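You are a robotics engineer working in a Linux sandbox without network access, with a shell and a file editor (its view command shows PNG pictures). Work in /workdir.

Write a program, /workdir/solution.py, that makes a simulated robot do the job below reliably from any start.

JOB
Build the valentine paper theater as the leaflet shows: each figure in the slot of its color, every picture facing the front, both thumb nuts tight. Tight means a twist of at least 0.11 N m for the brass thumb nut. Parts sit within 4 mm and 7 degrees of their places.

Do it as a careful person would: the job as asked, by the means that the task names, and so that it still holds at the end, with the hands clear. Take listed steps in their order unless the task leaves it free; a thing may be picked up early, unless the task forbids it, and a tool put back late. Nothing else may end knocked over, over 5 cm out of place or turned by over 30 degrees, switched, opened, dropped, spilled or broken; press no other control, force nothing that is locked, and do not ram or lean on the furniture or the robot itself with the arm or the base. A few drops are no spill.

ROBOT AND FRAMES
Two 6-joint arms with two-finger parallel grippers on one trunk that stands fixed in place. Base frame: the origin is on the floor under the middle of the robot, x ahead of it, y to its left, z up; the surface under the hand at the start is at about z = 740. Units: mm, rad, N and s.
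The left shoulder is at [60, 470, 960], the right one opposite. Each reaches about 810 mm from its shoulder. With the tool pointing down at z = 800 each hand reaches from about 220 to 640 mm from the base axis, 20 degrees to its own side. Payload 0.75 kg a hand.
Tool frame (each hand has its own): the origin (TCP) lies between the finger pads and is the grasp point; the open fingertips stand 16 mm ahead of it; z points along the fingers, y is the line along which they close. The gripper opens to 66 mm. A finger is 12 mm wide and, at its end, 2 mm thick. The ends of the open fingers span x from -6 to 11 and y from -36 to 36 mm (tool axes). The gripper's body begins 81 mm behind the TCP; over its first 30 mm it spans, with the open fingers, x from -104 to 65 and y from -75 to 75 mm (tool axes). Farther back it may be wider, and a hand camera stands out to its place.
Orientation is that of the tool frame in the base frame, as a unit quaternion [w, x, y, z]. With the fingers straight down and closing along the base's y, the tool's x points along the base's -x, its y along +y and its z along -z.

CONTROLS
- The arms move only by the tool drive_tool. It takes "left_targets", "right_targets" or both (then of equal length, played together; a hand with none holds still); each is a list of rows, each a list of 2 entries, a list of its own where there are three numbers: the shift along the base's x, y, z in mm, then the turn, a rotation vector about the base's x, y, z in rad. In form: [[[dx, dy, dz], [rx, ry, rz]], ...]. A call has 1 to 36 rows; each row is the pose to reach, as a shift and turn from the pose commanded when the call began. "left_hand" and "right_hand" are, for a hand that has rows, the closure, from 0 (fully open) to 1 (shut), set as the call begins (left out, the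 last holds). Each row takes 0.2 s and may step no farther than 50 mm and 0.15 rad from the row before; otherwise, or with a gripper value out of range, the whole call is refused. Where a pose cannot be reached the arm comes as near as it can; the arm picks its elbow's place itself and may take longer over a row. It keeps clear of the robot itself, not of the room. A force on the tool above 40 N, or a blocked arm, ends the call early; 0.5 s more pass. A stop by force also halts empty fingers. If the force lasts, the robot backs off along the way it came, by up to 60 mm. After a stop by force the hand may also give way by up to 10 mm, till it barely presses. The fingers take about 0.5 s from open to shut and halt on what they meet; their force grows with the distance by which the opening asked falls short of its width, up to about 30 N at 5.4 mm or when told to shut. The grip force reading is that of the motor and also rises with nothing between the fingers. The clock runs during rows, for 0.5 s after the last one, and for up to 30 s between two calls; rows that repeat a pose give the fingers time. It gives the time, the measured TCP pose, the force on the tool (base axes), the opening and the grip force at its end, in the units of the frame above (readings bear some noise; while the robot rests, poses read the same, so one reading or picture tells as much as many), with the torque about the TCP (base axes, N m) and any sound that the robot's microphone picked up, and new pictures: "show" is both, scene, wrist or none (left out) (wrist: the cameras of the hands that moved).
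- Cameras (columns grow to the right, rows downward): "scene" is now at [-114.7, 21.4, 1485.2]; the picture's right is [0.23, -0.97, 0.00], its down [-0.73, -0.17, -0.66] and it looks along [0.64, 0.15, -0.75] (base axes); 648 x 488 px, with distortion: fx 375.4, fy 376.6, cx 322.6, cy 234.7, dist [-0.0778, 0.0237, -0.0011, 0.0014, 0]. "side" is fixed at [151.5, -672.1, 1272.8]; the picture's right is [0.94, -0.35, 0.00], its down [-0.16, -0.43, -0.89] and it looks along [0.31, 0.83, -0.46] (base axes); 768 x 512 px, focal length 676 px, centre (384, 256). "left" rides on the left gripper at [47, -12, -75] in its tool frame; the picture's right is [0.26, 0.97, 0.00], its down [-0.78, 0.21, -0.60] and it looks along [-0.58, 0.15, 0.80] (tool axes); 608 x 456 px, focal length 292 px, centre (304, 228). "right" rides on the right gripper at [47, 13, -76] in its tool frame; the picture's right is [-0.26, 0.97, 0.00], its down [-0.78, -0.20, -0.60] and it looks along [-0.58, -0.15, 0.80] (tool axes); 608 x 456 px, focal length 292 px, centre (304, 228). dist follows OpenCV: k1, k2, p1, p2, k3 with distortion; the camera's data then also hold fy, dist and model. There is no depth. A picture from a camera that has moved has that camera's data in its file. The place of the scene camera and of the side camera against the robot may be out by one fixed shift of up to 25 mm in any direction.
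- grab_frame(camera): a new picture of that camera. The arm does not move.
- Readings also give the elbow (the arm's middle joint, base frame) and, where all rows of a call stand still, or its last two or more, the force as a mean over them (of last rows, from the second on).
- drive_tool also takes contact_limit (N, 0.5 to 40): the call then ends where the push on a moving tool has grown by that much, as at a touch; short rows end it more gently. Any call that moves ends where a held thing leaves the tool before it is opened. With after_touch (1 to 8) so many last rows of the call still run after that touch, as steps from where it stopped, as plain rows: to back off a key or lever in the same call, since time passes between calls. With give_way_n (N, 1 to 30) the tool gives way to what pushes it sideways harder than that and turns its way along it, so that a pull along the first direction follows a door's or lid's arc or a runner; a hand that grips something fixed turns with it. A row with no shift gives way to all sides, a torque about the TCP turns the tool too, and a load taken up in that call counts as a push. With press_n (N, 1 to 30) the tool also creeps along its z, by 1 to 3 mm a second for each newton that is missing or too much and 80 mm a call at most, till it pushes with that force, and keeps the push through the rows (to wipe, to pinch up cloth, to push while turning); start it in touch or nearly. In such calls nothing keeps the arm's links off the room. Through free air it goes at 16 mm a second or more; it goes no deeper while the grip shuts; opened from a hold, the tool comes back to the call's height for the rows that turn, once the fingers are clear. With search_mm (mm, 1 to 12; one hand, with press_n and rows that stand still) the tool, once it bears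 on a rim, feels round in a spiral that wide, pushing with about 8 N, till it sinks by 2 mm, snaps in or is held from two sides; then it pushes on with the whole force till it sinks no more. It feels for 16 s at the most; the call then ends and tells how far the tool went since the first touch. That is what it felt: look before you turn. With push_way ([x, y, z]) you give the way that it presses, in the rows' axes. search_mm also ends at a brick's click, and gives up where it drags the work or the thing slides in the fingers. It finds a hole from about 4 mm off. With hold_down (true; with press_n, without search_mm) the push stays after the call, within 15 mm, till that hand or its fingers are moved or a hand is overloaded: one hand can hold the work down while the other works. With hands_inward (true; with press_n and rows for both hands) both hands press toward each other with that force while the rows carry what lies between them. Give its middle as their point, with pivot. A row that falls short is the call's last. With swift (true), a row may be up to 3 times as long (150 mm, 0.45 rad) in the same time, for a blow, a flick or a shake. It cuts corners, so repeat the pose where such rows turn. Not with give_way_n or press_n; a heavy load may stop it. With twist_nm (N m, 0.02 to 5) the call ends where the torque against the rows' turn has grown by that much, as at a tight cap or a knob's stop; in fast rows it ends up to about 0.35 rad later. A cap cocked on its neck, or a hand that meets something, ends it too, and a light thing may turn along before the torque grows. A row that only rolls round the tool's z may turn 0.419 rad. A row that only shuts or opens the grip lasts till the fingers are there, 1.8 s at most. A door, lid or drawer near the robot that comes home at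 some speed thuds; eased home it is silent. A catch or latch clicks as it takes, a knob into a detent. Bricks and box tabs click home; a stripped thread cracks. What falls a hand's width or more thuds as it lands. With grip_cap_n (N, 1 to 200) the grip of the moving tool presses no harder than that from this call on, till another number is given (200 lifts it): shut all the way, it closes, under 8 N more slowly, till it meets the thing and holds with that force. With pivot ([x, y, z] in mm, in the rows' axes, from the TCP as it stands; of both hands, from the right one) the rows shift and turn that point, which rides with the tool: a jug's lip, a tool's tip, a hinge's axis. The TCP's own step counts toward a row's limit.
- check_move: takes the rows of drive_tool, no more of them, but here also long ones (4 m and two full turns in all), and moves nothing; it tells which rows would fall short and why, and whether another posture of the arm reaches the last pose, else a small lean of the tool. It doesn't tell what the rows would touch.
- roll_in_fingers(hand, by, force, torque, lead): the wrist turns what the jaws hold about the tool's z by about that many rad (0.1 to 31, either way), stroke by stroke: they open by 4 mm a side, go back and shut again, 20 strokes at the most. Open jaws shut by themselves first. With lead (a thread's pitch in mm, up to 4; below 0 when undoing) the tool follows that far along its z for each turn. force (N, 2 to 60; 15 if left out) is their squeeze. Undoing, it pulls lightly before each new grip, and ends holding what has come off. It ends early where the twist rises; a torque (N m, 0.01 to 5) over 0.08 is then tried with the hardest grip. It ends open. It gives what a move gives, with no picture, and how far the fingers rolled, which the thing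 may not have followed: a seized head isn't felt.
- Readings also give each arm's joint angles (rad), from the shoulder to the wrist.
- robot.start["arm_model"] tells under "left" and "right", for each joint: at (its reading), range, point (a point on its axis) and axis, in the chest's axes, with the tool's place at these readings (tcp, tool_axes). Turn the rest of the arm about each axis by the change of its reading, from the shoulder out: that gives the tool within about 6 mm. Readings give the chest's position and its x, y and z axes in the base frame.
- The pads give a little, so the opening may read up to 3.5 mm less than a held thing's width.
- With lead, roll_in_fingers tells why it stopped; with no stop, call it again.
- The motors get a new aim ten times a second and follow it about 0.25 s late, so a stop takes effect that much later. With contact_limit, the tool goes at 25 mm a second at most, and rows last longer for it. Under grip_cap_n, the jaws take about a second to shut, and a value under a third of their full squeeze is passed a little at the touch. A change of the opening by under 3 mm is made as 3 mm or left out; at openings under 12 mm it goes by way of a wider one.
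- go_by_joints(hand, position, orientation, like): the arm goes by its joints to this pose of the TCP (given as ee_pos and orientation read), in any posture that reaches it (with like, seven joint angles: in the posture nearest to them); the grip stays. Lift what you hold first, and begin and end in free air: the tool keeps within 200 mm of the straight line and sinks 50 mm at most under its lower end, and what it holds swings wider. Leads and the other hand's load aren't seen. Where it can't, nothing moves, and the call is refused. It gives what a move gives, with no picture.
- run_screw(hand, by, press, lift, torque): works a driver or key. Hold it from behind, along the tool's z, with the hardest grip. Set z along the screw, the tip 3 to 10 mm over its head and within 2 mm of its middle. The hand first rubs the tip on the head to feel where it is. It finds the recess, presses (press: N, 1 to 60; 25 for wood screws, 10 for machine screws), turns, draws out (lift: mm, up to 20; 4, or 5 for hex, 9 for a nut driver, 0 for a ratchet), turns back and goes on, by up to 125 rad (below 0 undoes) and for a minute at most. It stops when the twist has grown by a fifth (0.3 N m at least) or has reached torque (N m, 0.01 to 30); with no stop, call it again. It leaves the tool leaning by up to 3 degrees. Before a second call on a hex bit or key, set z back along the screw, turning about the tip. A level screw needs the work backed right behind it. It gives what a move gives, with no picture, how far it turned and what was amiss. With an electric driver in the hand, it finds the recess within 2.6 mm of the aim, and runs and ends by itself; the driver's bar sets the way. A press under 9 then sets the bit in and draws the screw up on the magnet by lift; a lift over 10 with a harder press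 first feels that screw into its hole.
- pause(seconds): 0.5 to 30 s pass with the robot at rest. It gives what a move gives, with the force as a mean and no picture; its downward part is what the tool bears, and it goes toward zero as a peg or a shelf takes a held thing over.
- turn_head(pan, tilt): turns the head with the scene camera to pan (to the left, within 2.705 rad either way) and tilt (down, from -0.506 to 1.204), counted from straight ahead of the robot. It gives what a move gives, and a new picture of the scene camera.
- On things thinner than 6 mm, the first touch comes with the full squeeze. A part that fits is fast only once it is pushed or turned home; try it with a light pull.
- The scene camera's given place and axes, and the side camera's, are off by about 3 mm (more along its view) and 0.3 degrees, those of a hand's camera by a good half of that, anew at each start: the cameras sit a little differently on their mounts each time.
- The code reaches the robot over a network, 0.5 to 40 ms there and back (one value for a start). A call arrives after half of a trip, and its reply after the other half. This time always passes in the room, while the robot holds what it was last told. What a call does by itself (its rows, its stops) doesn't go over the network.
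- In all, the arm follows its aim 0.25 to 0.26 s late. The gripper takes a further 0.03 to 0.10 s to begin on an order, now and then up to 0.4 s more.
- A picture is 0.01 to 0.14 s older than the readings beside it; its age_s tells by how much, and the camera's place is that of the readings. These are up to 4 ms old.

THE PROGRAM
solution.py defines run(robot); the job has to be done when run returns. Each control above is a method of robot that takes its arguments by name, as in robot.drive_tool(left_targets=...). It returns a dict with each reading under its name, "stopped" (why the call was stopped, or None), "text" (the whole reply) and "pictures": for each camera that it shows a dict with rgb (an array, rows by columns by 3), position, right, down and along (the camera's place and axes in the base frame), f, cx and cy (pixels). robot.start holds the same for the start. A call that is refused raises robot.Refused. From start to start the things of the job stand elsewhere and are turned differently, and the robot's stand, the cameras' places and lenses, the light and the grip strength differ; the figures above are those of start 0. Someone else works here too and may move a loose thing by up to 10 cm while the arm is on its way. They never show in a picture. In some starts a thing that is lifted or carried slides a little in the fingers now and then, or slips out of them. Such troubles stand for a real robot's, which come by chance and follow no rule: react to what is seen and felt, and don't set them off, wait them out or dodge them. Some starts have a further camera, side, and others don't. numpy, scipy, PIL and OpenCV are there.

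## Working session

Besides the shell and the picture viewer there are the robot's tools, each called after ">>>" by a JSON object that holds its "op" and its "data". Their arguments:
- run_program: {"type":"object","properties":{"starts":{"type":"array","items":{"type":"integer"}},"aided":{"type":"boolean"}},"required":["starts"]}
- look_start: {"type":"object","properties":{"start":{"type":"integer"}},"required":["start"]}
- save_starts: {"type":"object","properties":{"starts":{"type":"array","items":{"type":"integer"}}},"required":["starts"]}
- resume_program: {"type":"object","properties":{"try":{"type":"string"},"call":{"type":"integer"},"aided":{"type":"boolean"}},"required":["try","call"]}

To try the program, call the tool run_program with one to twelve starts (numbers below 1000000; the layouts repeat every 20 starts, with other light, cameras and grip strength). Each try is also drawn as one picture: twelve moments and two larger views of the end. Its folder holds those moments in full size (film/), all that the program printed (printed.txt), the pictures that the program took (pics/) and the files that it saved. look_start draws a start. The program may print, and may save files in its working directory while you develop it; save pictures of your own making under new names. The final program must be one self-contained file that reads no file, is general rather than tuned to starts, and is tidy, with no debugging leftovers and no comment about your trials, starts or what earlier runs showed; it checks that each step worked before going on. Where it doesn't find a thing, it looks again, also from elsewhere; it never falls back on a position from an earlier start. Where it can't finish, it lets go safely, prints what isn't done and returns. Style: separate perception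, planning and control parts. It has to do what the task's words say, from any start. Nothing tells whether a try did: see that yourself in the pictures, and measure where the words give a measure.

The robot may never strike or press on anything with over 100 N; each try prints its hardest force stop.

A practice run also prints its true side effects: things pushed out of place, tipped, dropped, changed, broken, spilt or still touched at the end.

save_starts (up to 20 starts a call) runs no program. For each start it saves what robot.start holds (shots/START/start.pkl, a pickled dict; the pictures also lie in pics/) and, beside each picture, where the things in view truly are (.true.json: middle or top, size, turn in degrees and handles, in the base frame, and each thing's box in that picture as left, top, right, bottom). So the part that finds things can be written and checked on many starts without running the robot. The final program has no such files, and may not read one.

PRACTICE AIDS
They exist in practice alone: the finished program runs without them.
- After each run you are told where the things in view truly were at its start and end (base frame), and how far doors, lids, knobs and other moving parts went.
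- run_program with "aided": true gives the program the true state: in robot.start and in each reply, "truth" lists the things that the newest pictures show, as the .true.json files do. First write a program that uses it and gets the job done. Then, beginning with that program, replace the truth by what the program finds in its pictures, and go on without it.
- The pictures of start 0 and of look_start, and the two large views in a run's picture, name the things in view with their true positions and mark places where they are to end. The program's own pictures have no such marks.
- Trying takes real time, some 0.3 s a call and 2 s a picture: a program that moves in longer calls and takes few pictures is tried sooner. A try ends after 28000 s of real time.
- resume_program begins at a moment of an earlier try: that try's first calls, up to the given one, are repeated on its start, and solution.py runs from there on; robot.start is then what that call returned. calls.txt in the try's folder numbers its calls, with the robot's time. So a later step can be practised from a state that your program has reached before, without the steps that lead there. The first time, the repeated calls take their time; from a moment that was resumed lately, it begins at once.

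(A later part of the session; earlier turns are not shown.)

```bash
cd /workdir && cat src/k_skills.py
```

```text
# ============================================================================
# Control: taking a part, setting it in, screwing a nut down, pulling the stage
# ============================================================================

class SlotSearch:
    """Where a slot is likeliest to be against where it is seen, given the spots at which a part did not go in."""

    def __init__(self):
        self.spots = np.stack(np.meshgrid(*[np.arange(-3, 3.1, 0.15)] * 2, indexing="ij"), -1)
        self.weight = np.exp(-(self.spots ** 2).sum(-1) / 1.5) + 0.03

    def missed_at(self, spot):
        self.weight *= 1 - 0.75 * np.exp(-((self.spots - spot) ** 2).sum(-1) / 0.9)

    def best(self):
        return self.spots.reshape(-1, 2)[np.argmax(cv2.GaussianBlur(self.weight, (0, 0), 4))]


def shows(body, looks, least=0.25):
    """Whether one of these looks found the body where it is believed to be."""
    return max(agreement({body: seen[body]}) for seen in looks) > least


class Handling:
    """One part on its way from where it lies to its seat."""

    PRESS = 4.5

    def __init__(self, crew, job, grip):
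        self.world, self.planner, self.job, self.grip, self.part, self.arm = crew.world, crew.planner, job, grip, job.part, grip.arm
        self.hand, self.watcher = crew.hands[grip.arm], crew.hands[crew.world.other(grip.arm)]
        self.offset, self.origin = np.zeros(3), job.part.pose

    @property
    def pads(self):
        return self.arm.pose @ pose(PAD)

    def take(self):
        part, hand, job = self.part, self.hand, self.job
        like, skew = self.planner.pick(job, self.grip, self.world.stage.pose)[1]
        part.rename(pose(rotation=turn(EZ * like)))
        local = askew(self.grip.tool, skew)
        doubt = Doubt(part, (5, 5, 2), (4, 4, 5)) if job.turns > 1 else Doubt(part, 1, 3)
        self.watcher.park()
        hand.order_opening(job.open)
        hand.travel(part.pose @ local @ pose(-EZ * APPROACH))
        for distance in (APPROACH / 2, 0):
            seen = hand.look(doubt)
            say('  approach', part.name, np.round(seen[part], 2), agreement(seen))  # dev
            if not shows(part, [seen], 0.35 if job.turns > 1 else 0.2):
                raise Trouble("the %s is not where it was seen" % part.name)
            hand.glide(part.pose @ local @ pose(-EZ * distance), pace=8, free=distance > 0)
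        hand.settle(part.pose @ local)
        hand.open_to(0)
        say('  closed', self.arm.opening, six(inverse(local) @ inverse(part.pose) @ self.arm.pose), self.arm.force)  # dev
        if not self.holds():
            hand.open_to(job.open)
            raise Trouble("the fingers did not get the " + part.name)
        self.origin = part.pose
        self.lie_in_pads()
        hand.glide(shifted(hand.aim, EZ * 25), pace=6)
        self.check_hold()

    def holds(self):
        return abs(self.arm.opening - self.job.shut) < 1 + self.job.shut / 12

    def check_hold(self):
        if not self.holds():
            raise Trouble("the %s left the fingers" % self.part.name)

    def lie_in_pads(self):
        """The pads turn the part into their plane; in that plane it stays where they met it."""
        planned = inverse(self.grip.tool @ pose(PAD))
        off = as_six(inverse(self.pads) @ self.part.pose @ inverse(planned)) * (1, 0, 1, 0, 1, 0)
        self.part.put(self.arm, pose(PAD) @ step(off) @ planned, 0, 0)
        self.part.loosen((0.7, 0.15, 0.7), (0.4, 0.4 if self.grip.sweep else 1.2, 0.4), self.pads)

    def tool_for(self, height, aside=(0, 0)):
        """The aim that puts the part this high over its seat."""
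        return self.job.seat_pose() @ pose(np.r_[aside, height] + self.offset) @ inverse(self.part.state)

    def error(self):
        return (inverse(self.job.seat_pose()) @ self.part.pose)[:3, 3]

    def measure(self, unrest=1.0):
        """Look at the held part and the theater with both hands' cameras."""
        self.check_hold()
        stage, tilt = self.world.stage, 0 if self.grip.sweep else 1
        self.part.loosen(np.multiply((0.25, 0.05, 0.25), unrest), np.multiply((0.1, 0.7, 0.1), unrest * tilt), self.pads)
        stage.loosen((0.4, 0.4, 0), (0, 0, 0.3))
        doubts = Doubt(stage, (4, 4, 0), (0, 0, 3)), Doubt(self.part, (3, 0, 3), (0, 6, 0), self.pads)
        looks = [hand.look(*doubts) for hand in (self.watcher, self.hand)]
        theater = [agreement({body: seen[body] for body in seen if body.rides_on(stage)}) for seen in looks]
        say('  measure', six(inverse(self.job.seat_pose()) @ self.part.pose), 'grip', six(self.part.state @ self.grip.tool), 'F', self.arm.force, *[np.round(s[self.part], 2) for s in looks], *theater)  # dev
        if max(theater) < 0.3:
            raise Trouble("the stage is not where it was seen")

    def bring(self):
        """Carry the part over its seat, and set the other hand to watch."""
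        job, world = self.job, self.world
        self.offset = np.zeros(3)
        self.hand.travel(self.tool_for(job.depth + HOVER))
        self.check_hold()
        seated = self.tool_for(0)
        tools = [shifted(seated, EZ * height) for height in (0, job.depth / 2, job.depth + HOVER)] + [seated @ pose(-EZ * APPROACH)]
        busy = np.concatenate([arm_points(self.arm, tool, job.loose) for tool in tools])
        screen = arm_points(self.arm, self.tool_for(job.depth + 3), job.shut)
        mouth = apply(job.seat_pose(), (0, 0, job.depth + 4))
        lookout = viewpoint(world, self.watcher.arm, mouth, world.stage.pose[:3, :3] @ job.facing, busy, screen)
        say('  lookout', None if lookout is None else (lookout @ self.watcher.arm.camera.state)[:3, 3] - mouth)  # dev
        if lookout is not None:
            self.watcher.order_opening(66)
            self.watcher.travel(lookout)
        self.measure(2)

    def lower(self, goal, aim, aside):
        """Lower the part to this height over its seat, unless something holds it up."""
        while self.error()[2] > goal and self.error()[2] - aim < self.PRESS and aim > goal - self.PRESS:
            inside = self.job.depth - self.error()[2]
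            aim -= np.clip(min(inside, aim - goal + 2), 2.5, 25)
            self.hand.glide(self.tool_for(aim, aside), pace=4)
            if inside > 15:
                self.offset[:2] -= 0.5 * (self.error()[:2] - aside)
            say('     lower', aim, self.error(), self.arm.force)  # dev
        return aim

    def insert(self):
        """Dip the part at its slot until it goes in, and push it home."""
        job, hand, search = self.job, self.hand, SlotSearch()
        hand.glide(self.tool_for(job.depth + 5), pace=4, free=True)
        self.measure()
        self.offset -= 0.6 * (self.error() - EZ * (job.depth + 5))
        for attempt in range(18):
            aside, aim = search.best(), job.depth - 3.5
            way_up = [shifted(hand.aim, EZ * (job.depth + 9 - self.error()[2])), self.tool_for(job.depth + 4, aside)]
            hand.glide(*way_up[:2 * attempt], self.tool_for(aim, aside), pace=3)
            say('    peck', aside, self.error() - EZ * job.depth, self.arm.force)  # dev
            if self.error()[2] < job.depth - 0.8 or attempt % 3 == 0:
                aim = self.lower(job.depth - 2.5, aim, aside)
            if self.error()[2] < job.depth - 2.5:
                goal = max(job.thread, self.planner.fit(job, self.grip)[1]) + 0.3
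                self.lower(goal, aim, aside)
                self.measure()
                if self.error()[2] < goal + 2.5:
                    return
                say('    NOT HOME')  # dev
            elif attempt % 2 == 0 or job.drop:
                self.measure()
            search.missed_at(self.error()[:2])
            self.offset[:2] -= 0.5 * (self.error()[:2] - aside)
        raise Trouble("the %s does not go in" % self.part.name)

    def let_go(self):
        """Open the fingers, draw them back, and check that the part sits."""
        job, hand, part = self.job, self.hand, self.part
        pressed = self.arm.pose[2, 3] - hand.aim[2, 3] + self.offset[2]
        if pressed > 2:
            hand.glide(shifted(hand.aim, EZ * min(pressed - 1, self.PRESS)))
        hand.open_to(job.loose)
        part.put(job.base, job.seat_on_base, *job.play)
        self.world.stage.loosen((0.7, 0.7, 0), (0, 0, 0.5))
        hand.back_off()
        doubts = Doubt(self.world.stage, (4, 4, 0), (0, 0, 3)), job.doubt()
        looks = [one.look(*doubts) for one in (self.watcher, hand)]
        say('  left', six(inverse(job.seat_pose()) @ part.pose), *[np.round(s[part], 2) for s in looks], 'stage', six(self.world.stage.pose))  # dev
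        if not (job.sits() and shows(part, looks)):
            raise Trouble("the %s does not sit at its place" % part.name)

    def put_down(self, place):
        """Set the part down off the stage."""
        hand, over = self.hand, shifted(place, EZ * 20) @ inverse(self.part.state)
        hand.travel(over)
        hand.settle(over, 1.5)
        self.check_hold()
        hand.glide(shifted(hand.aim, -EZ * 21.5), pace=4)
        hand.open_to(self.job.open)
        self.part.put(None, place, (2, 2, 0.3), (0.3, 0.3, 2))
        hand.back_off()
        seen = hand.look(Doubt(self.part, (5, 5, 2), 4))
        say('  put down', six(self.part.pose), seen[self.part])  # dev


class Screwing:
    """Turns a nut down its stud, stroke by stroke, until the twist of two strokes on end shows that it is tight."""

    PITCH, SEATING, TIGHT, MOST_TURNS = 1.0, 0.08, 0.2, 12

    def __init__(self, handling):
        self.world, self.job, self.grip, self.hand = handling.world, handling.job, handling.grip, handling.hand
        self.arm, self.nut, self.watcher = self.hand.arm, handling.part, handling.watcher
        self.angle, self.turns, self.running = 0.0, 0.0, [0.07]
        self.height = self.job.thread if self.nut.parent is self.arm else handling.error()[2]

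    def tool_at(self, angle):
        return self.job.seat_pose() @ pose(EZ * 1.5, turn(EZ * angle)) @ self.grip.tool

    def stroke(self, near_seat):
        """Grip and turn clockwise to the end of the sweep, in short strides near the seat. Tells whether it got tight."""
        hand, start, end = self.hand, self.angle, -self.grip.sweep
        held, axis, firm = hand.aim, self.job.seat_pose()[:3, 3], 0
        free_turn = (self.height - 0.5) / self.PITCH * 2 * np.pi
        trace = []  # dev
        hand.order_opening(0)
        while self.angle > end + DEG and firm < 2:
            stride = 7 * DEG if near_seat else max(18 * DEG, free_turn - (start - self.angle))
            stride = min(stride, self.angle - end)
            angles = np.linspace(self.angle, self.angle - stride, int(stride / (33 * DEG)) + 2)[1:]
            tools = [shifted(turned(held, EZ * (angle - start), axis), -EZ * (3 if near_seat else 1)) for angle in angles]
            hand.glide(*tools, pace=35, wait=2 * (self.angle == start))
            self.angle -= stride
            if abs(self.arm.opening - self.job.shut) > 3:
                raise Trouble("the fingers did not get the " + self.nut.name)
            twist = self.arm.twist / self.arm.pose[2, 2]
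            extra = twist - np.median(self.running[-20:])
            trace.append((twist, *(inverse(held) @ turned(self.arm.pose, EZ * (start - self.angle), axis) @ pose(PAD))[:3, 3] - PAD))  # dev
            firm, near_seat = (firm + 1) * (extra > self.TIGHT), near_seat or extra > self.SEATING and free_turn < 2 * np.pi
            if extra < self.SEATING:
                self.running.append(twist)
        self.turns += (start - self.angle) / (2 * np.pi)
        self.height = max(0.0, self.height - self.PITCH * (start - self.angle) / (2 * np.pi))
        say('    stroke', self.turns, 'height', self.height, np.array(trace)[:, 0], 'off', np.abs(np.array(trace)[:, 1:]).max(0).round(1), self.arm.opening, self.arm.force)  # dev
        return firm > 0

    def release(self, twisted):
        """A hard twist may have turned the theater about the stud."""
        self.leave_on_stud()
        self.world.stage.loosen((1, 1, 0), (0, 0, 5 if twisted else 0.7), self.job.seat_pose())
        if twisted:
            self.hand.open_to(self.job.loose)
            self.look()
        else:
            self.hand.order_opening(self.job.loose)

    def leave_on_stud(self):
        self.nut.put(self.job.base, self.job.seat_on_base @ pose(EZ * self.height), (0.2, 0.2, 0.7), 0)

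    def look(self):
        seen = self.hand.look(Doubt(self.world.stage, (6, 6, 0), (0, 0, 10), self.job.seat_pose()))
        height = (inverse(self.job.seat_pose()) @ self.nut.pose)[2, 3]
        say('    nut', height, np.round(seen[self.nut], 2), agreement(seen), 'stage', six(self.world.stage.pose))  # dev
        if not shows(self.nut, [seen]):
            raise Trouble("the %s is not on its stud" % self.nut.name)
        self.height = min(self.height, height + 0.2)

    def sweep_back(self, looking):
        hand, sweep = self.hand, self.grip.sweep
        count = int((sweep + 4 * DEG - self.angle) / (33 * DEG)) + 2
        tools = [self.tool_at(angle) for angle in np.linspace(self.angle, sweep + 4 * DEG, count)[1:]]
        hand.glide(*tools, *[self.tool_at(sweep)] * (not looking), pace=35, wait=2)
        if looking:
            self.look()
            hand.glide(self.tool_at(sweep), pace=10, free=True)
        hand.settle(self.tool_at(sweep), 1.5, 2)
        say('     back', (hand.aim - self.tool_at(sweep))[:3, 3], (self.arm.pose - self.tool_at(sweep))[:3, 3], (self.arm.joints - hand.aimed) * 1e3, hand.way)  # dev
        self.angle = sweep

    def come_back(self):
        """Bring the open hand round a nut that is on its stud already."""
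        self.hand.order_opening(self.job.open)
        self.hand.travel(self.tool_at(0) @ pose(-EZ * APPROACH))
        self.look()
        self.hand.glide(self.tool_at(0), pace=8)
        self.hand.settle(self.tool_at(0))

    def run(self):
        self.watcher.park()
        if self.nut.parent is self.arm:
            self.leave_on_stud()
        else:
            self.come_back()
        tight, looked_at = False, -1.0
        while self.turns < self.MOST_TURNS:
            before, tight = tight, self.stroke(near_seat=tight)
            self.release(tight)
            if tight and before:
                return
            looking = self.turns > looked_at + 0.7
            looked_at = self.turns if looking else looked_at
            self.sweep_back(looking)
        raise Trouble("the %s does not get tight" % self.nut.name)


def pull_stage(crew, grip, goal, tolerance=5.0):
    """Take the stage by its rim or a wall and slide it over the mat."""
    world, hand = crew.world, crew.hands[grip.arm]
    stage, by_rim = world.stage, grip.tool[2, 3] < 15
    doubt, width = Doubt(stage, (5, 5, 0), (0, 0, 5)), 16 if by_rim else 24
    away = pose(EZ * APPROACH) @ grip.tool if by_rim else grip.tool @ pose(-EZ * APPROACH)
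    near = between(grip.tool, away, 0.3)
    crew.hands[world.other(grip.arm)].park()
    hand.order_opening(width)
    hand.travel(stage.pose @ away)
    if not shows(stage, [hand.look(doubt)]):
        raise Trouble("the stage is not where it was seen")
    for _ in range(4):
        hand.glide(stage.pose @ near, pace=6)
        hand.look(doubt)
        hand.settle(stage.pose @ near, 0.8)
        hand.glide(shifted(hand.aim, (stage.pose @ grip.tool - hand.arm.pose)[:3, 3]), pace=4)
        say('  at handle', six(inverse(stage.pose @ grip.tool) @ hand.arm.pose), hand.arm.force)  # dev
        if apart(hand.arm.pose, stage.pose @ grip.tool)[0] < 2.5:
            break
    hand.open_to(0)
    gripped, held = abs(hand.arm.opening - 11) < 2.5, inverse(stage.pose) @ hand.arm.pose
    say('  gripped', hand.arm.opening)  # dev
    for attempt in range(3 * gripped):
        start = stage.pose
        if np.dot(apart(start, goal), (1, 80)) < tolerance:
            break
        aim, count = inverse(start) @ shifted(hand.aim, -EZ * (attempt == 0)), int(np.dot(apart(start, goal), (1, 150)) / 15) + 1
        hand.glide(*[between(start, goal, (k + 1) / count) @ aim for k in range(count)], pace=7)
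        world.slide_stage(hand.arm.pose @ inverse(held), hand.arm.pose[:3, 3])
        looks = hand.look(doubt), crew.look_from_head(doubt)
        held = inverse(stage.pose) @ hand.arm.pose
        say('  pulled', six(inverse(goal) @ stage.pose), *[agreement(s) for s in looks], hand.arm.force, hand.arm.opening)  # dev
    hand.glide(pose(EZ * (hand.aim[2, 3] - hand.arm.pose[2, 3])) @ hand.arm.pose)
    hand.open_to(width)
    stage.loosen((1, 1, 0), (0, 0, 1))
    hand.glide(stage.pose @ away, pace=6)
    hand.look(doubt)
    say('  stage at', six(stage.pose))  # dev
    if not gripped:
        raise Trouble("the fingers did not get the stage")
```

```bash
cd /workdir && cat src/g_world.py src/f_arm.py
```

```text
# ============================================================================
# Perception: the things on the board, and finding them
# ============================================================================

def from_above(view, image, level, x_range, y_range, cell):
    """An image of the view as it lies on a level plane: rows along x, columns along y."""
    x, y = np.meshgrid(np.arange(*x_range, cell), np.arange(*y_range, cell), indexing="ij")
    points = apply(inverse(view.pose), np.dstack([x, y, np.full(x.shape, level)]))
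    pixels = np.where(points[..., 2:] > 10, view.pixels(points), -10).astype(np.float32)
    return cv2.remap(image, pixels[..., 0], pixels[..., 1], cv2.INTER_LINEAR)


def best_places(evidence, footprint, headings, cell, rim, gap):
    """Score a footprint at every cell and heading: evidence inside it counts for it, evidence round it against it."""
    half = int(np.linalg.norm(footprint, axis=1).max() / cell + rim / cell + 2)
    padded = np.pad(evidence.astype(np.float32), half)
    scores = []
    for angle in headings:
        inside = np.zeros((2 * half + 1,) * 2, np.uint8)
        corners = footprint @ turn(EZ * angle)[:2, :2].T / cell + half
        cv2.fillPoly(inside, [np.rint(corners[:, ::-1] * 16).astype(np.int32)], 1, shift=4)
        outside = cv2.distanceTransform(1 - inside, cv2.DIST_L2, 3) * cell
        around = (outside > gap) & (outside < rim)
        kernel = 0.5 * (inside / inside.sum() - around / around.sum())
        scores.append(cv2.matchTemplate(padded, kernel.astype(np.float32), cv2.TM_CCORR))
    return np.max(scores, 0), np.asarray(headings)[np.argmax(scores, 0)]


def strangeness(view, drawing):
    """Where the mat or the table should show: 1 where something else does, -1 where they do. Elsewhere 0."""
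    rgb = cv2.GaussianBlur(view.rgb.astype(np.float32), (0, 0), 0.8) + 8
    tint, bright = rgb / rgb.sum(2, keepdims=True), rgb.sum(2)
    drawn = drawing.colours[drawing.face]
    drawn /= drawn.sum(2, keepdims=True)
    strange, known = np.ones(bright.shape, np.float32), np.zeros(bright.shape, bool)
    for ground in (MAT, TABLE, WOOD):
        there = (np.abs(drawn - np.divide(ground, sum(ground))).sum(2) < 0.004) & ~view.robot
        if there.sum() > 200:
            unlike = np.maximum(np.linalg.norm(tint - np.median(tint[there], 0), axis=2) / 0.038,
                                (bright / np.percentile(bright[there], 75) - 1) / 0.25)
            near = cv2.dilate(there.astype(np.uint8), np.ones((5, 5), np.uint8)) > 0
            strange[near] = np.minimum(strange, 2 * unlike - 2)[near]
            known |= there
    known = cv2.erode(known.astype(np.uint8), np.ones((3, 3), np.uint8)) > 0
    return np.maximum(strange, -1) * known


Doubt = namedtuple("Doubt", "body shift degrees frame", defaults=[None])


class World:
    def __init__(self, start):
        belief = self.belief = Belief()
        self.trunk = Body(belief, "trunk", None, pose())
        self.head = Body(belief, "head camera", None, pose(), self.trunk)
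        self.arms = {name: Arm(belief, self.trunk, name, start) for name in SIDES}
        self.table = Body(belief, "table", table_shape(), pose())
        self.board = Body(belief, "board", board_shape(), pose())
        self.stage = Body(belief, "stage", stage_shape(), pose(STAGE_HOME), None, (2, 2, 0), (0, 0, 1))
        parts = [Body(belief, name, cut_out_shape(*look), pose((*stand, 752)), None, (0.2, 0.2, 0.1), (0.5, 1.5, 0.5))
                 for name, (stand, _, *look) in CUT_OUTS.items()]
        parts += [Body(belief, name, flat_shape(*look), pose((*stand, 751)), None, (0.2, 0.2, 0.1), (0.1, 1.5, 0.1))
                  for name, (stand, _, *look) in FLATS.items()]
        parts += [Body(belief, name + " wall", wall_shape(), wall_pose(side, *WALL_STAND, 763), None, (0.2, 0.2, 0.1), (1, 0.1, 0.2))
                  for name, side in SIDES.items()]
        parts += [Body(belief, "roof", roof_shape(), pose())]
        parts += [Body(belief, name + " nut", nut_shape(), pose()) for name in SIDES]
        self.fingers = [Body(belief, "finger", finger_shape(side), pose()) for side in (1, -1)]
        self.parts = {part.name: part for part in parts}
        self.unplaced = {self.parts[name] for name in ("roof", "left nut", "right nut")}

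    def drawn(self):
        return [self.table, self.board, self.stage] + [part for part in self.parts.values() if part not in self.unplaced]

    def held_by(self, arm):
        return next((part for part in self.parts.values() if part.parent is arm), None)

    def other(self, arm):
        return next(one for one in self.arms.values() if one is not arm)

    def see(self, view, *doubts):
        """Take in a picture. A doubted body that does not show where it is believed to be is sought farther off."""
        belief, drawn = self.belief, self.drawn()
        groups = [[body for body in drawn if body.rides_on(doubt.body)] for doubt in doubts]
        seen = belief.fit(view, [body for body in drawn[1:] if not any(body in group for group in groups)], drawn)
        for doubt, group in zip(doubts, groups):
            before = belief.snapshot()
            near = belief.fit(view, group, drawn)
            if agreement(near) < 0.7:
                after = belief.snapshot()
                belief.restore(before)
                doubt.body.loosen(*doubt[1:])
                far = belief.fit(view, group, drawn)
                if agreement(far) > agreement(near) + 0.12:
                    say('   WIDE', doubt.body.name, agreement(near), agreement(far), six(inverse(after[1][belief.members.index(doubt.body)]) @ doubt.body.state))  # dev
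                    near = far
                else:
                    belief.restore(after)
            seen.update(near)
        keep(view, drawn)  # dev
        return seen

    def lose(self, part):
        part.put(None, part.pose, 0, 0)
        self.unplaced.add(part)

    def slide_stage(self, place, about):
        """The stage was pulled to about this place by a hand at that point."""
        self.stage.put(None, pose((*place[:2, 3], STAGE_TOP), turn(EZ * heading(place))), 0, 0)
        self.stage.loosen((1.5, 1.5, 0), (0, 0, 2.5), pose(about))

    def find_stage(self, view):
        """Seek the stage, with what stands on it, near its last place and then all round that."""
        stage, group = self.stage, [body for body in self.drawn() if body.rides_on(self.stage)]
        seen = self.see(view, Doubt(stage, (30, 30, 0), (0, 0, 15)))
        last, best = stage.pose, (agreement({body: seen[body] for body in group}), self.belief.snapshot())
        before = best[1]
        for shift in circle((0, 0), 130, 8):
            if best[0] > 0.5:
                break
            self.belief.restore(before)
            stage.put(None, shifted(last, (*shift, 0)), (25, 25, 0), (0, 0, 15))
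            merit = agreement(self.belief.fit(view, group, self.drawn()))
            if merit > best[0] + 0.05:
                best = merit, self.belief.snapshot()
        self.belief.restore(best[1])
        say('   stage', best[0], six(stage.pose))  # dev
        return best[0] > 0.4

    def likely_places(self, view, footprint, level, headings, count):
        """The places on and round the board at which something of this outline and height shows, the best first."""
        cell, x_range, y_range = 2.0, (-240, 180), (-420, 420)
        evidence = from_above(view, strangeness(view, Drawing(view, self.drawn())), level, x_range, y_range, cell)
        score, angle = best_places(evidence, footprint, headings, cell, 12, 5)
        for _ in range(count):
            row, column = np.unravel_index(np.argmax(score), score.shape)
            yield score[row, column], pose((x_range[0] + row * cell, y_range[0] + column * cell, 0), turn(EZ * angle[row, column]))
            cv2.circle(score, (int(column), int(row)), 12, -9.0, -1)

    def find_loose(self, view, part):
        """Seek the roof or a nut in a picture."""
        is_roof = part is self.parts["roof"]
        footprint, level = (rectangle((0, 0), ROOF_SIZE), 15) if is_roof else (circle((0, 0), NUT_WIDTH), 8)
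        before, best = self.belief.snapshot(), (0.0, None)
        self.unplaced.add(part)
        for score, place in list(self.likely_places(view, footprint, BOARD_TOP + level, np.arange(0, 180 if is_roof else 1, 4) * DEG, 3)):
            self.belief.restore(before)
            foot = BOARD_TOP if (np.abs(place[:2, 3]) < np.divide(BOARD_SIZE, 2)).all() else TABLE_TOP
            if is_roof:
                part.put(None, shifted(place, EZ * (BOARD_TOP + 7)), (3, 3, 2), (4, 6, 2))
            else:
                part.put(None, shifted(place, EZ * foot), (3, 3, 0), 0)
            merit = score + agreement(self.belief.fit(view, [part], self.drawn() + [part]))
            say('   candidate', part.name, score, merit, six(part.pose))  # dev
            if merit > best[0]:
                best = merit, self.belief.snapshot()
        self.belief.restore(best[1] if best[0] > 1.0 else before)
        if best[0] > 1.0:
            self.unplaced.remove(part)

    def calibrate_camera(self, arm, view):
        """Fit a hand camera's mount to the outlines of its fingers."""
        for finger, side in zip(self.fingers, (1, -1)):
            finger.put(arm, pose((0, side * arm.opening / 2, 0)), 0, 0)
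        view.robot = np.zeros_like(view.robot)
        return self.belief.fit(view, self.fingers, self.fingers)

    def find_board(self, picture):
        """Place the robot against the board, which the head camera finds by its blue mat."""
        self.trunk.put(None, pose(), 0, 0)
        self.head.put(self.trunk, given_pose(picture), 13, 0.3)
        view = View(picture, self.head)
        red, _, blue = np.moveaxis(cv2.blur(view.rgb, (3, 3)).astype(np.float32), 2, 0)
        evidence = np.clip(((blue - red) / (blue + red + 20) + 0.05) * 10, -1, 1) * ~view.robot
        cell, x_range, y_range = 5, (100, 950), (-700, 700)
        score, angle = best_places(from_above(view, evidence, BOARD_TOP, x_range, y_range, cell),
                                   rectangle((0, 0), BOARD_SIZE), np.arange(-24, 25, 3) * DEG, cell, 30, 0)
        row, column = np.unravel_index(np.argmax(score), score.shape)
        board = pose((x_range[0] + row * cell, y_range[0] + column * cell, 0), turn(EZ * angle[row, column]))
        self.trunk.put(None, inverse(board), 0, 0)
        self.trunk.loosen((20, 20, 2), (0, 0, 2), pose())
        return self.belief.fit(view, self.drawn()[1:], self.drawn())


def wall_pose(side, x, apart, height):
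    return pose((x, side * apart, height), turn(EZ * (side < 0) * np.pi))


# ============================================================================
# Perception: where an arm truly is, from its motors' readings
# ============================================================================

SIDES = {"left": 1.0, "right": -1.0}
SHOULDER, UPPER_ARM, FOREARM, HAND = np.array([60.0, 470.0, 960.0]), np.array([59.55, 0.0, 300.0]), 300.0, 199.7
JOINT_LOW, JOINT_HIGH = np.array([[-3.05, -1.81, 0.035, -3.05, -1.83, -3.05], [3.05, 1.22, 3.10, 3.05, 2.19, 3.05]])
WRIST_TO_TOOL = turn(EY * np.pi / 2)
DOWN = np.diag([-1.0, 1.0, -1.0])


def chain(side, joints):
    """The tool's pose in the base frame, with each joint's axis and a point on it."""
    shoulder = SHOULDER * (1, side, 1)
    waist = turn(EZ * -side * joints[0])
    upper = waist @ turn(EY * joints[1])
    elbow = shoulder + upper @ UPPER_ARM
    fore = upper @ turn(EY * (joints[2] - np.pi / 2))
    wrist = elbow + fore[:, 0] * FOREARM
    rolled = fore @ turn(EX * -side * joints[3])
    hand = rolled @ turn(EY * joints[4]) @ turn(EX * -side * joints[5])
    axes = np.array([-side * EZ, waist[:, 1], waist[:, 1], -side * fore[:, 0], rolled[:, 1], -side * hand[:, 0]])
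    return pose(wrist + hand[:, 0] * HAND, hand @ WRIST_TO_TOOL), axes, np.array([shoulder, shoulder, elbow, wrist, wrist, wrist])


def joints_for(side, tool):
    """The joint angles for a tool pose in the base frame; out of reach, those of the stretched arm."""
    wrist = tool[:3, 3] - tool[:3, 2] * HAND - SHOULDER * (1, side, 1)
    upper, bend = np.linalg.norm(UPPER_ARM), np.arctan2(UPPER_ARM[0], UPPER_ARM[2])
    span = min(np.linalg.norm(wrist), upper + FOREARM - 1e-6)
    bearing = np.arctan2(wrist[1], wrist[0])
    shoulder = (np.arctan2(np.hypot(*wrist[:2]), wrist[2]) - bend
                - np.arccos((upper ** 2 + span ** 2 - FOREARM ** 2) / (2 * upper * span)))
    elbow = np.pi + bend - np.arccos((upper ** 2 + FOREARM ** 2 - span ** 2) / (2 * upper * FOREARM))
    rest = (turn(EZ * bearing) @ turn(EY * (shoulder + elbow - np.pi / 2))).T @ tool[:3, :3] @ WRIST_TO_TOOL.T
    return np.array([-side * bearing, shoulder, elbow, -side * np.arctan2(rest[1, 0], -rest[2, 0]),
                     np.arccos(np.clip(rest[0, 0], -1, 1)), -side * np.arctan2(rest[0, 1], rest[0, 2])])


def weight_on(side, joints):
    """Roughly the torque of the arm's weight about each joint, in N m."""
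    tool, axes, points = chain(side, joints)
    shoulder, _, elbow, wrist = points[:4]
    masses = [(1, 0.8, shoulder + 0.75 * (elbow - shoulder)), (2, 0.75, (elbow + wrist) / 2),
              (5, 0.8, apply(tool, (-10, 0, 70 - HAND)))]
    return sum(mass * 9.81e-3 * (np.cross(centre - points, -EZ) * axes).sum(1) * (np.arange(6) <= link)
               for link, mass, centre in masses)


def read_pose(reply, name):
    w, x, y, z = reply[name + "_orientation"]
    return pose(reply[name + "_ee_pos"], Rotation.from_quat([x, y, z, w]).as_matrix())


class Arm:
    """Each joint is off its reading by an offset, a sag under weight, some play and a rest that changes as it moves."""

    SHIFT, OFFSET, SAG, PLAY, REST = slice(0, 3), slice(3, 9), slice(9, 15), slice(15, 21), slice(21, 27)
    REST_SPREAD = np.array([1.5, 1.5, 1.5, 3, 3, 3]) * 1e-3

    def __init__(self, belief, trunk, name, start):
        self.belief, self.trunk, self.name, self.side = belief, trunk, name, SIDES[name]
        self.state = np.zeros(27)
        self.place = belief.join(self, np.r_[3, 3, 3, np.array([20, 15, 15, 55, 35, 55, 0, 1, 2, 6, 6, 0, 1, 1, 1, 2, 2, 2]) * 1e-3,
                                             self.REST_SPREAD])
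        self.joints, self.sense = np.delete(start[name + "_joint angles"], 2), np.zeros(6)
        self.read(start)
        mount = inverse(self.reading) @ given_pose(start["pictures"][name])
        self.camera = Body(belief, name + " camera", None, mount, self, 1.5, 0.2)

    def read(self, reply):
        """Take in a reply. The tool's pose gives the joint angles more finely than their own readings do."""
        reading, joints = read_pose(reply, self.name), np.delete(reply[self.name + "_joint angles"], 2)
        self.opening, self.twist = reply[self.name + "_gripper_width"], reading[:3, 2] @ reply[self.name + "_ft_torque"]
        self.force = np.array(reply[self.name + "_force"])  # dev
        finer = joints_for(self.side, reading)
        joints = np.where(np.abs(finer - joints) < 0.02, finer, joints)
        moved = joints - self.joints
        self.sense = np.clip(self.sense + moved / 0.004, -1, 1)
        kept = np.exp(-np.abs(moved).max() / 0.5)
        rest = np.arange(self.place.start, self.place.stop)[self.REST]
        self.state[self.REST] *= kept
        self.belief.covariance[rest] *= kept
        self.belief.covariance[:, rest] *= kept
        self.belief.covariance[rest, rest] += (1 - kept ** 2) * self.REST_SPREAD ** 2
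        self.reading, self.joints, self.weight = reading, joints, weight_on(self.side, joints)
        self.posed = None

    def errors(self, weight, sense):
        return self.state[self.OFFSET] + self.state[self.SAG] * weight + self.state[self.PLAY] * sense + self.state[self.REST]

    @property
    def base(self):
        return self.trunk.pose @ pose(self.state[self.SHIFT])

    def true_chain(self):
        key = self.state.tobytes()
        if self.posed is None or self.posed[0] != key:
            self.posed = key, chain(self.side, self.joints + self.errors(self.weight, self.sense))
        return self.posed[1]

    @property
    def pose(self):
        return self.base @ self.true_chain()[0]

    def motions(self):
        _, axes, points = self.true_chain()
        turns = np.c_[np.cross(points, axes), axes].T
        result = self.trunk.motions()
        result[:, self.place] += adjoint(self.base) @ np.c_[np.eye(6, 3), turns, turns * self.weight, turns * self.sense, turns]
        return result

    def correct(self, change):
        self.state = self.state + change

    def joints_to_reach(self, tool, sense=None):
        """The readings at which the tool truly has this pose in the world."""
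        true = joints_for(self.side, inverse(self.base) @ tool)
        weight = weight_on(self.side, true - self.errors(self.weight, 0))
        return true - self.errors(weight, self.sense if sense is None else sense)

    def pose_at(self, joints):
        return self.base @ chain(self.side, joints + self.errors(weight_on(self.side, joints), self.sense))[0]
```

```bash
cd /workdir && cat src/c_kit.py dev/plans.py dev/e_from.py dev/rec.py
```

```text
# ============================================================================
# The kit: what its parts look like, where the board holds them and where the
# leaflet puts them. The world frame is the board's: x away from the robot,
# y to its left, z the height over the floor.
# ============================================================================

TABLE_TOP, BOARD_TOP, STAGE_TOP = 740.0, 748.0, 764.0
BOARD_SIZE, STAGE_SIZE, ROOF_SIZE = (320, 720), (116, 172), (52, 172)
STAGE_HOME = (41, 0, STAGE_TOP)
CARD, TAB, TAPER = 3.0, 10.0, 1.4
FLAT_WIDTH, FLAT_HEIGHT = 139.0, 118.0
WALL_MIDDLE, WALL_APART, WALL_HEIGHT, WALL_TAB = 4.0, 71.0, 119.0, 12.0
STUD_APART, STUD_HEIGHT = 73.5, 18.0
ROOF_PLATE, ROOF_HEIGHT = 8.0, 20.0
NUT_WIDTH, NUT_HEIGHT = 25.0, 12.0

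WHITE, DARK, BRASS = (200, 190, 183), (62, 45, 28), (190, 140, 45)
WOOD, WOOD_SIDE, MAT, TABLE = (195, 158, 110), (165, 128, 88), (110, 125, 160), (170, 135, 100)
CARD_BACK, CARD_BORDER = (140, 110, 85), (215, 210, 215)

FOOT = [(-11, 15), (-11, 10), (-8, 10), (-8, 0), (8, 0), (8, 10), (11, 10), (11, 15)]
HEART = [(0, 50), (6, 58.5), (12, 61.5), (18, 61), (24.5, 57), (27, 49), (26, 42), (20, 33), (11.5, 24), (14, 15),
         (15, 14), (15, 10), (12, 10), (12, 0)]
FLOWERS = [(16, 14.1), (9.7, 13.3), (12.1, 18.8), (12.7, 26.3), (8.2, 21.9), (5.8, 28.7), (3.9, 19.3), (1.5, 18.1), (-1, 20.3),
           (-5.4, 17.3), (-9.8, 14.8), (-7.8, 24.1), (-21.2, 19.8), (-21.1, 16.3), (-25.2, 18.3)]

# name: (stand, stand's length, outline, colour of the face, colour of the tab, coloured areas)
CUT_OUTS = {
    "mail box": ((-105, -235), 28, FOOT + mirrored([(2.5, 15), (2.5, 38.5), (9, 38.5), (9, 54), (6, 58)]),
                 CARD_BORDER, (60, 105, 55),
                 [(mirrored([(8.2, 39.3), (8.2, 53.5), (5.5, 57)]), (125, 140, 120)),
                  (mirrored([(1.6, 16), (1.6, 39)]), (160, 110, 95)),
                  (mirrored([(7.5, 12), (6.5, 14.5), (2.5, 16)]), (95, 135, 80))]),
    "lamb": ((-105, 235), 28,
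             FOOT + [(5.5, 15), (5.5, 29), (8.8, 29.5), (8.8, 48), (6, 50), (9.5, 54), (8.5, 57), (9.5, 61), (6, 65),
                     (2, 64), (-3, 67), (-7, 65), (-11, 62), (-9, 57), (-9.5, 54), (-6, 50), (-8.8, 48), (-8.8, 29.5),
                     (-5.5, 29), (-5.5, 15)], CARD_BORDER, (65, 100, 155),
             [(mirrored([(8, 30.5), (7, 41), (8.3, 46), (4.5, 49.3)]), (95, 130, 160)),
              (mirrored([(4.3, 19.5), (4.3, 30)]), (170, 135, 120)),
              (mirrored([(3, 49.8), (8.3, 54), (6, 59)]), (180, 150, 135))]),
    "bear": ((-70, -310), 28,
             FOOT + [(5, 15), (4.5, 28), (9, 29), (9, 38), (12.5, 45), (9, 55), (7, 59), (11, 64), (8, 72), (-1, 73),
                     (-4, 76.5), (-9, 74), (-9, 68), (-11, 64), (-7.5, 59), (-9.5, 55), (-13.5, 45), (-10, 38),
                     (-10, 29), (-6.5, 28), (-6.5, 15)], CARD_BORDER, (115, 55, 85),
             [([(7.5, 30), (7.5, 39), (11.3, 45), (7.5, 55), (-8, 55), (-12, 45), (-8.5, 39), (-8.5, 30)], (205, 125, 150)),
              (rectangle((-1, 24), (8, 7)), (190, 95, 110)),
              ([(7, 66), (7, 71), (-2, 72), (-5, 75), (-8.5, 73), (-7.5, 66)], (190, 80, 110))]),
    "puppy": ((-70, 310), 28,
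              FOOT + [(7.5, 16), (7.5, 28), (11.5, 35), (12, 52), (9, 60), (7, 62), (9, 70), (5, 78), (0, 79.5), (-7, 77),
                      (-10.5, 70), (-9.5, 61), (-13.5, 54), (-12, 46), (-13.5, 40), (-11, 32), (-8, 28), (-8.5, 16)],
              CARD_BORDER, (75, 70, 80),
              [([(6.5, 29.5), (10.5, 36), (10.7, 52), (8, 59.5), (-8, 60), (-12.3, 53), (-9, 45), (-8.5, 30)], (135, 130, 135)),
               (rectangle((-0.5, 21), (13, 16)), (70, 62, 72)),
               ([(6, 62), (7.5, 70), (4, 77), (-6, 76.5), (-9.3, 69), (-8, 62)], (125, 105, 100))]),
    "heart": ((-70, 155), 36, mirrored(HEART), (175, 150, 95), (115, 108, 100),
              [(mirrored([(0, 48.5), (7, 56), (14, 58.5), (21, 56), (24, 49), (23.5, 44), (18, 36), (0, 16)]), (160, 50, 70))]),
    "bush": ((-70, -155), 42,
             [(-27.4, 10), (-15, 10), (-15, 0), (15, 0), (15, 10)] + arc((19, 15.7), 9.7, -36, 103) + arc((7, 22), 10.5, 18, 140)
             + arc((-8, 21), 10.5, 47, 165) + arc((-20, 15), 9, 77, 214),
             (60, 100, 68), (115, 108, 100), [(circle(centre, 5.1, 10), (150, 135, 65)) for centre in FLOWERS]),
}

# name: (place on the stage, colour round the slot)
FIGURE_SLOTS = {"mail box": ((-20, 43), (85, 145, 80)), "lamb": ((28, -2), (90, 130, 190)),
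                "bear": ((4, 20), (210, 110, 150)), "puppy": ((4, -20), (110, 98, 98))}
BUSH_SLOT = (-48, -30)

# name: (stand, groove in the walls, colour, half of the window)
FLATS = {"blue flat": ((130, -272), 36, (120, 160, 205), []),
         "green flat": ((30, 272), 12, (105, 140, 95), [(46, 6), (46, 52), (43, 65), (36, 76), (24, 83.5), (0, 86)]),
         "pink flat": ((30, -272), -12, (215, 145, 180), [(51, 6), (51, 55), (44, 78), (35, 86), (18, 93), (0, 95)]),
         "red flat": ((130, 272), -36, (160, 55, 65), [(57.5, 6), (58.5, 40), (56, 65), (46, 87), (30, 99), (0, 103.5)])}
WALL_STAND = (75, 148)
BATTEN = (-100, 45)


def table_shape():
    shape = Shape().face(lift(rectangle((100, 0), (700, 1500)), 2, TABLE_TOP), TABLE, edges=False)
    leaflet = [((190, -320, TABLE_TOP), (450, 320, 850)), ((220, -320, TABLE_TOP), (450, 320, 1050))]
    shape.boxes += [((-250, -750, 700), (450, 750, TABLE_TOP))] + leaflet
    return shape.finish()


def board_shape():
    shape = Shape().box((0, 0), BOARD_SIZE, TABLE_TOP, BOARD_TOP, WOOD_SIDE, WOOD)
    shape.paint(rectangle((0, 0), np.subtract(BOARD_SIZE, 2)), BOARD_TOP, MAT)
    stands = [(stand, (19, length), 761.7, (3.6, length - 11.4)) for stand, length, *_ in CUT_OUTS.values()]
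    stands += [(stand, (19, 150.6), 764.7, (3.8, 139.6)) for stand, *_ in FLATS.values()]
    for side in (1, -1):
        stands.append((np.multiply(WALL_STAND, (1, side)), (72, 22), 762.8, (60.6, 6.5)))
        shape.box(np.multiply(BATTEN, (1, side)), (40, 10), BOARD_TOP, BOARD_TOP + 8, WOOD_SIDE, WOOD)
    for centre, size, top, slot in stands:
        shape.box(centre, size, BOARD_TOP, top, WOOD_SIDE, WOOD).paint(rectangle(centre, slot), top, DARK)
    return shape.finish()


def stage_shape():
    """Its origin is the middle of its top."""
    shape = Shape().box((0, 0), STAGE_SIZE, BOARD_TOP - STAGE_TOP, 0, (150, 110, 70), (200, 165, 115))
    shape.paint(rectangle((0, -8), (STAGE_SIZE[1], 16)), -STAGE_SIZE[0] / 2, (200, 85, 115), axis=0, facing=-1)
    for centre, colour in FIGURE_SLOTS.values():
        shape.paint(rectangle(centre, (13, 26)), 0, colour).paint(rectangle(centre, (3.4, 16.5)), 0, DARK, 2)
    for side in (1, -1):
        shape.paint(rectangle((WALL_MIDDLE, side * WALL_APART), (60.5, 6.4)), 0, DARK)
    return shape.paint(rectangle(BUSH_SLOT, (3.4, 30.6)), 0, DARK).finish()


def cut_out_shape(outline, colour, tab_colour, areas):
    """Its origin is the middle of its tab's tapered end; the picture faces -x."""
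    width = 2 * max(y for y, z in outline if z == 0)
    shape = Shape().prism([(y, max(z, TAPER)) for y, z in outline], 0, -CARD / 2, CARD / 2, WHITE, colour, CARD_BACK, smooth=True)
    end, root = lift(rectangle((0, 0), (CARD - TAPER, width - TAPER)), 2, 0), lift(rectangle((0, 0), (CARD, width)), 2, TAPER)
    for k in range(4):
        shape.face([end[k - 1], end[k], root[k], root[k - 1]], tab_colour)
    for area, area_colour in areas + [(rectangle((0, (TAB + TAPER) / 2), (width, TAB - TAPER)), tab_colour)]:
        shape.paint(area, -CARD / 2, area_colour, axis=0, facing=-1)
    return shape.finish()


def flat_shape(colour, window):
    """Its origin is the middle of its lower edge; the picture faces -x."""
    half = FLAT_WIDTH / 2
    outline = mirrored([(0, FLAT_HEIGHT), (half, FLAT_HEIGHT), (half, 0)] + ([(0.01, 0), (0.01, 6)] + window if window else []))
    shape = Shape().prism(outline, 0, -CARD / 2, CARD / 2, np.multiply(colour, 1.05), colour, CARD_BACK, smooth=True)
    if not window:
        shape.paint(rectangle((0, 10), (FLAT_WIDTH, 20)), -CARD / 2, (105, 145, 95), axis=0, facing=-1)
    return shape.finish(lambda points: (np.abs(points[:, 1]) > half - 0.1) | (points[:, 2] % FLAT_HEIGHT < 0.1))


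def wall_shape():
    """Its origin is the middle of its lower face, the tab hangs below; the grooves face -y."""
    outline = [(48, 6), (-48, 6), (-48, -6)]
    for x in (-36, -12, 12, 36):
        outline += [(x - 1.8, -6), (x - 1.8, -1), (x + 1.8, -1), (x + 1.8, -6)]
    shape = Shape().prism(outline + [(48, -6)], 2, 0, WALL_HEIGHT, WHITE)
    for k, (corners, normal, _, layer) in enumerate(shape.faces):
        if corners[:, 1].max() == -1:
            shape.faces[k] = (corners, normal, np.array([100.0, 92.0, 88.0]), layer)
    shape.box((0, 0), (60, 6), -WALL_TAB, 0, WHITE)
    stud = circle((0, STUD_APART - WALL_APART), 5, 10)
    return shape.prism(stud, 2, WALL_HEIGHT, WALL_HEIGHT + STUD_HEIGHT, BRASS, smooth=True).finish()


def roof_shape():
    """Its origin is the middle of its lower face."""
    shape = Shape().box((0, 0), ROOF_SIZE, 0, ROOF_PLATE, WHITE)
    shape.box((0, 0), (16, 44), ROOF_PLATE, ROOF_HEIGHT, (185, 150, 70), (190, 155, 80))
    for side in (1, -1):
        shape.paint(circle((0, side * STUD_APART), 8, 12), ROOF_PLATE, (90, 85, 85))
    return shape.paint(rectangle((0, 0), (3.5, 24.6)), ROOF_HEIGHT, DARK).finish()


def nut_shape():
    """Its origin is the middle of its lower face."""
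    shape = Shape().prism(circle((0, 0), NUT_WIDTH, 20), 2, 0, NUT_HEIGHT, (150, 110, 40), None, BRASS, smooth=True)
    return shape.paint(circle((0, 0), 6, 10), NUT_HEIGHT, (60, 45, 25)).finish()


def finger_shape(side):
    """The end of one finger with the jaws shut, in the tool frame."""
    tip = np.array([(-1.53, 0, 16.73), (8.63, 0, 16.73), (8.28, 2.17, 16.73), (-3.01, 2.17, 16.73)])
    base = np.array([(-15.23, 3.71, -22), (-0.3, 3.71, -22), (16.18, 18.67, -22), (-15.23, 18.67, -22)])
    tip, base = ((corners * (1, side, 1))[::side] for corners in (tip, base))
    shape = Shape().face(tip, (30, 30, 30))
    for k in range(4):
        n = (k + 1) % 4
        shape.face([base[k], base[n], tip[n], tip[k]], (30, 30, 30), edges=[False, True, True, True])
    return shape.finish()


exec(open('/workdir/dev/lay.py').read())
for k in eval(sys.argv[1]):
    w,b,T,st=layout(k); P=Planner(w); t=time.time(); out=[]
    for i,j in enumerate(P.jobs):
        for n in range(4):
            p=P.better_place(j)
            if P.roof_is_in_the_way(j):
                w.parts['roof'].put(None,P.ROOF_REST,0,0); out.append('PARK'); P.forget(); continue
            if not p: break
            g,S=p; w.stage.put(None,S,0,0); out.append(f'[{g.arm.name[0]}{np.sign(g.tool[1,3]):+.0f} {tilt(g)}:{S[0,3]:.0f},{S[1,3]:.0f},{heading(S)/DEG:.0f}]')
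        c,g=P.choose(j,w.stage.pose); out.append(f'{c:.1f}/{tilt(g)}'+(f'd{P.fit(j,g)[1]}' if P.fit(j,g)[1] else '')+(f's{P.pick(j,g,w.stage.pose)[1][1]}' if P.pick(j,g,w.stage.pose)[1][1] else '')+(f'w{g.sweep/DEG:.0f}' if g.sweep else '') if g else '-')
        j.part.put(w.stage,j.seat,0,0)
    out.append('home' if P.first_pull(None,pose(STAGE_HOME)) else 'NOHOME')
    print(k,b,len(P.places),round(time.time()-t),'s',*out,flush=True)


def experiment(robot):
    import os
    N, M = eval(os.environ.get('SPAN', '0,99'))
    crew = Crew(robot)
    for job in crew.planner.jobs[:N]:
        job.part.put(job.base, job.seat_on_base, *job.play); crew.world.unplaced.discard(job.part); crew.done.append(job)
    crew.persist(crew.survey)
    home = crew.world.stage.pose
    for job in crew.planner.jobs[N:M]:
        try:
            crew.persist(crew.do, job)
        except Trouble as trouble:
            print('GAVE UP', job.part.name); say('GAVE UP', job.part.name)
            try: crew.persist(crew.finish)
            except Trouble: pass
    for action in (lambda: crew.put_stage_back(home), crew.finish):
        try: crew.persist(action)
        except Trouble: pass
    missing = [job.part.name for job in crew.planner.jobs if job not in crew.done]
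    print("Not done: " + ", ".join(missing) if missing else "The theater is built.")


import pickle, time, sys
np.set_printoptions(precision=2, suppress=True, linewidth=220)
class Rec:
    def __init__(s, robot):
        s.robot = robot; s.start = robot.start; s.Refused = robot.Refused; s.count = 0; s.file = open('log.stream', 'wb'); s.add('start', {}, robot.start)
    def add(s, name, kw, r):
        r = dict(r); r['wall'] = time.time(); s.time = r.get("time", s.__dict__.get("time", 0))
        if r.get('pictures'):
            r['pictures'] = {k: {**p, 'rgb': cv2.imencode('.png', np.ascontiguousarray(p['rgb']))[1]} for k, p in r['pictures'].items()}
        pickle.dump((name, kw, r), s.file); s.file.flush(); s.count += 1
        odd = [l for l in r.get('text', '').split('\n') if l and not l.startswith(('left', 'right', 'time', 'chest', 'head', 'taken'))]
        if odd and name != 'start': say('TEXT', odd)
    def __getattr__(s, name):
        f = getattr(s.robot, name)
        def call(**kw):
            r = f(**kw); s.add(name, kw, r); return r
        return call
OUT = open('out.txt', 'w'); KEPT = open('views.stream', 'wb')
def say(*a):
    print(REC.count - 1, *[round(float(x), 2) if isinstance(x, (float, np.floating)) else x for x in a], file=OUT, flush=True)
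def six(p):
    d = as_six(p); return np.r_[d[:3], d[3:] / DEG].round(1)
def keep(view, drawn):
    pickle.dump((REC.count - 1, dict(pose=view.pose, bodies={b.name: b.pose for b in drawn})), KEPT); KEPT.flush()
plain_run = run
def run(robot):
    global REC
    REC = Rec.__new__(Rec); REC.__init__(robot); t = time.process_time(); w = time.time()
    try: globals().get('experiment', plain_run)(REC)
    except Exception:
        import traceback; traceback.print_exc(); traceback.print_exc(file=OUT); OUT.flush()
    finally: say('END cpu', time.process_time() - t, 'sim', REC.time, 'wall', time.time() - w)
```

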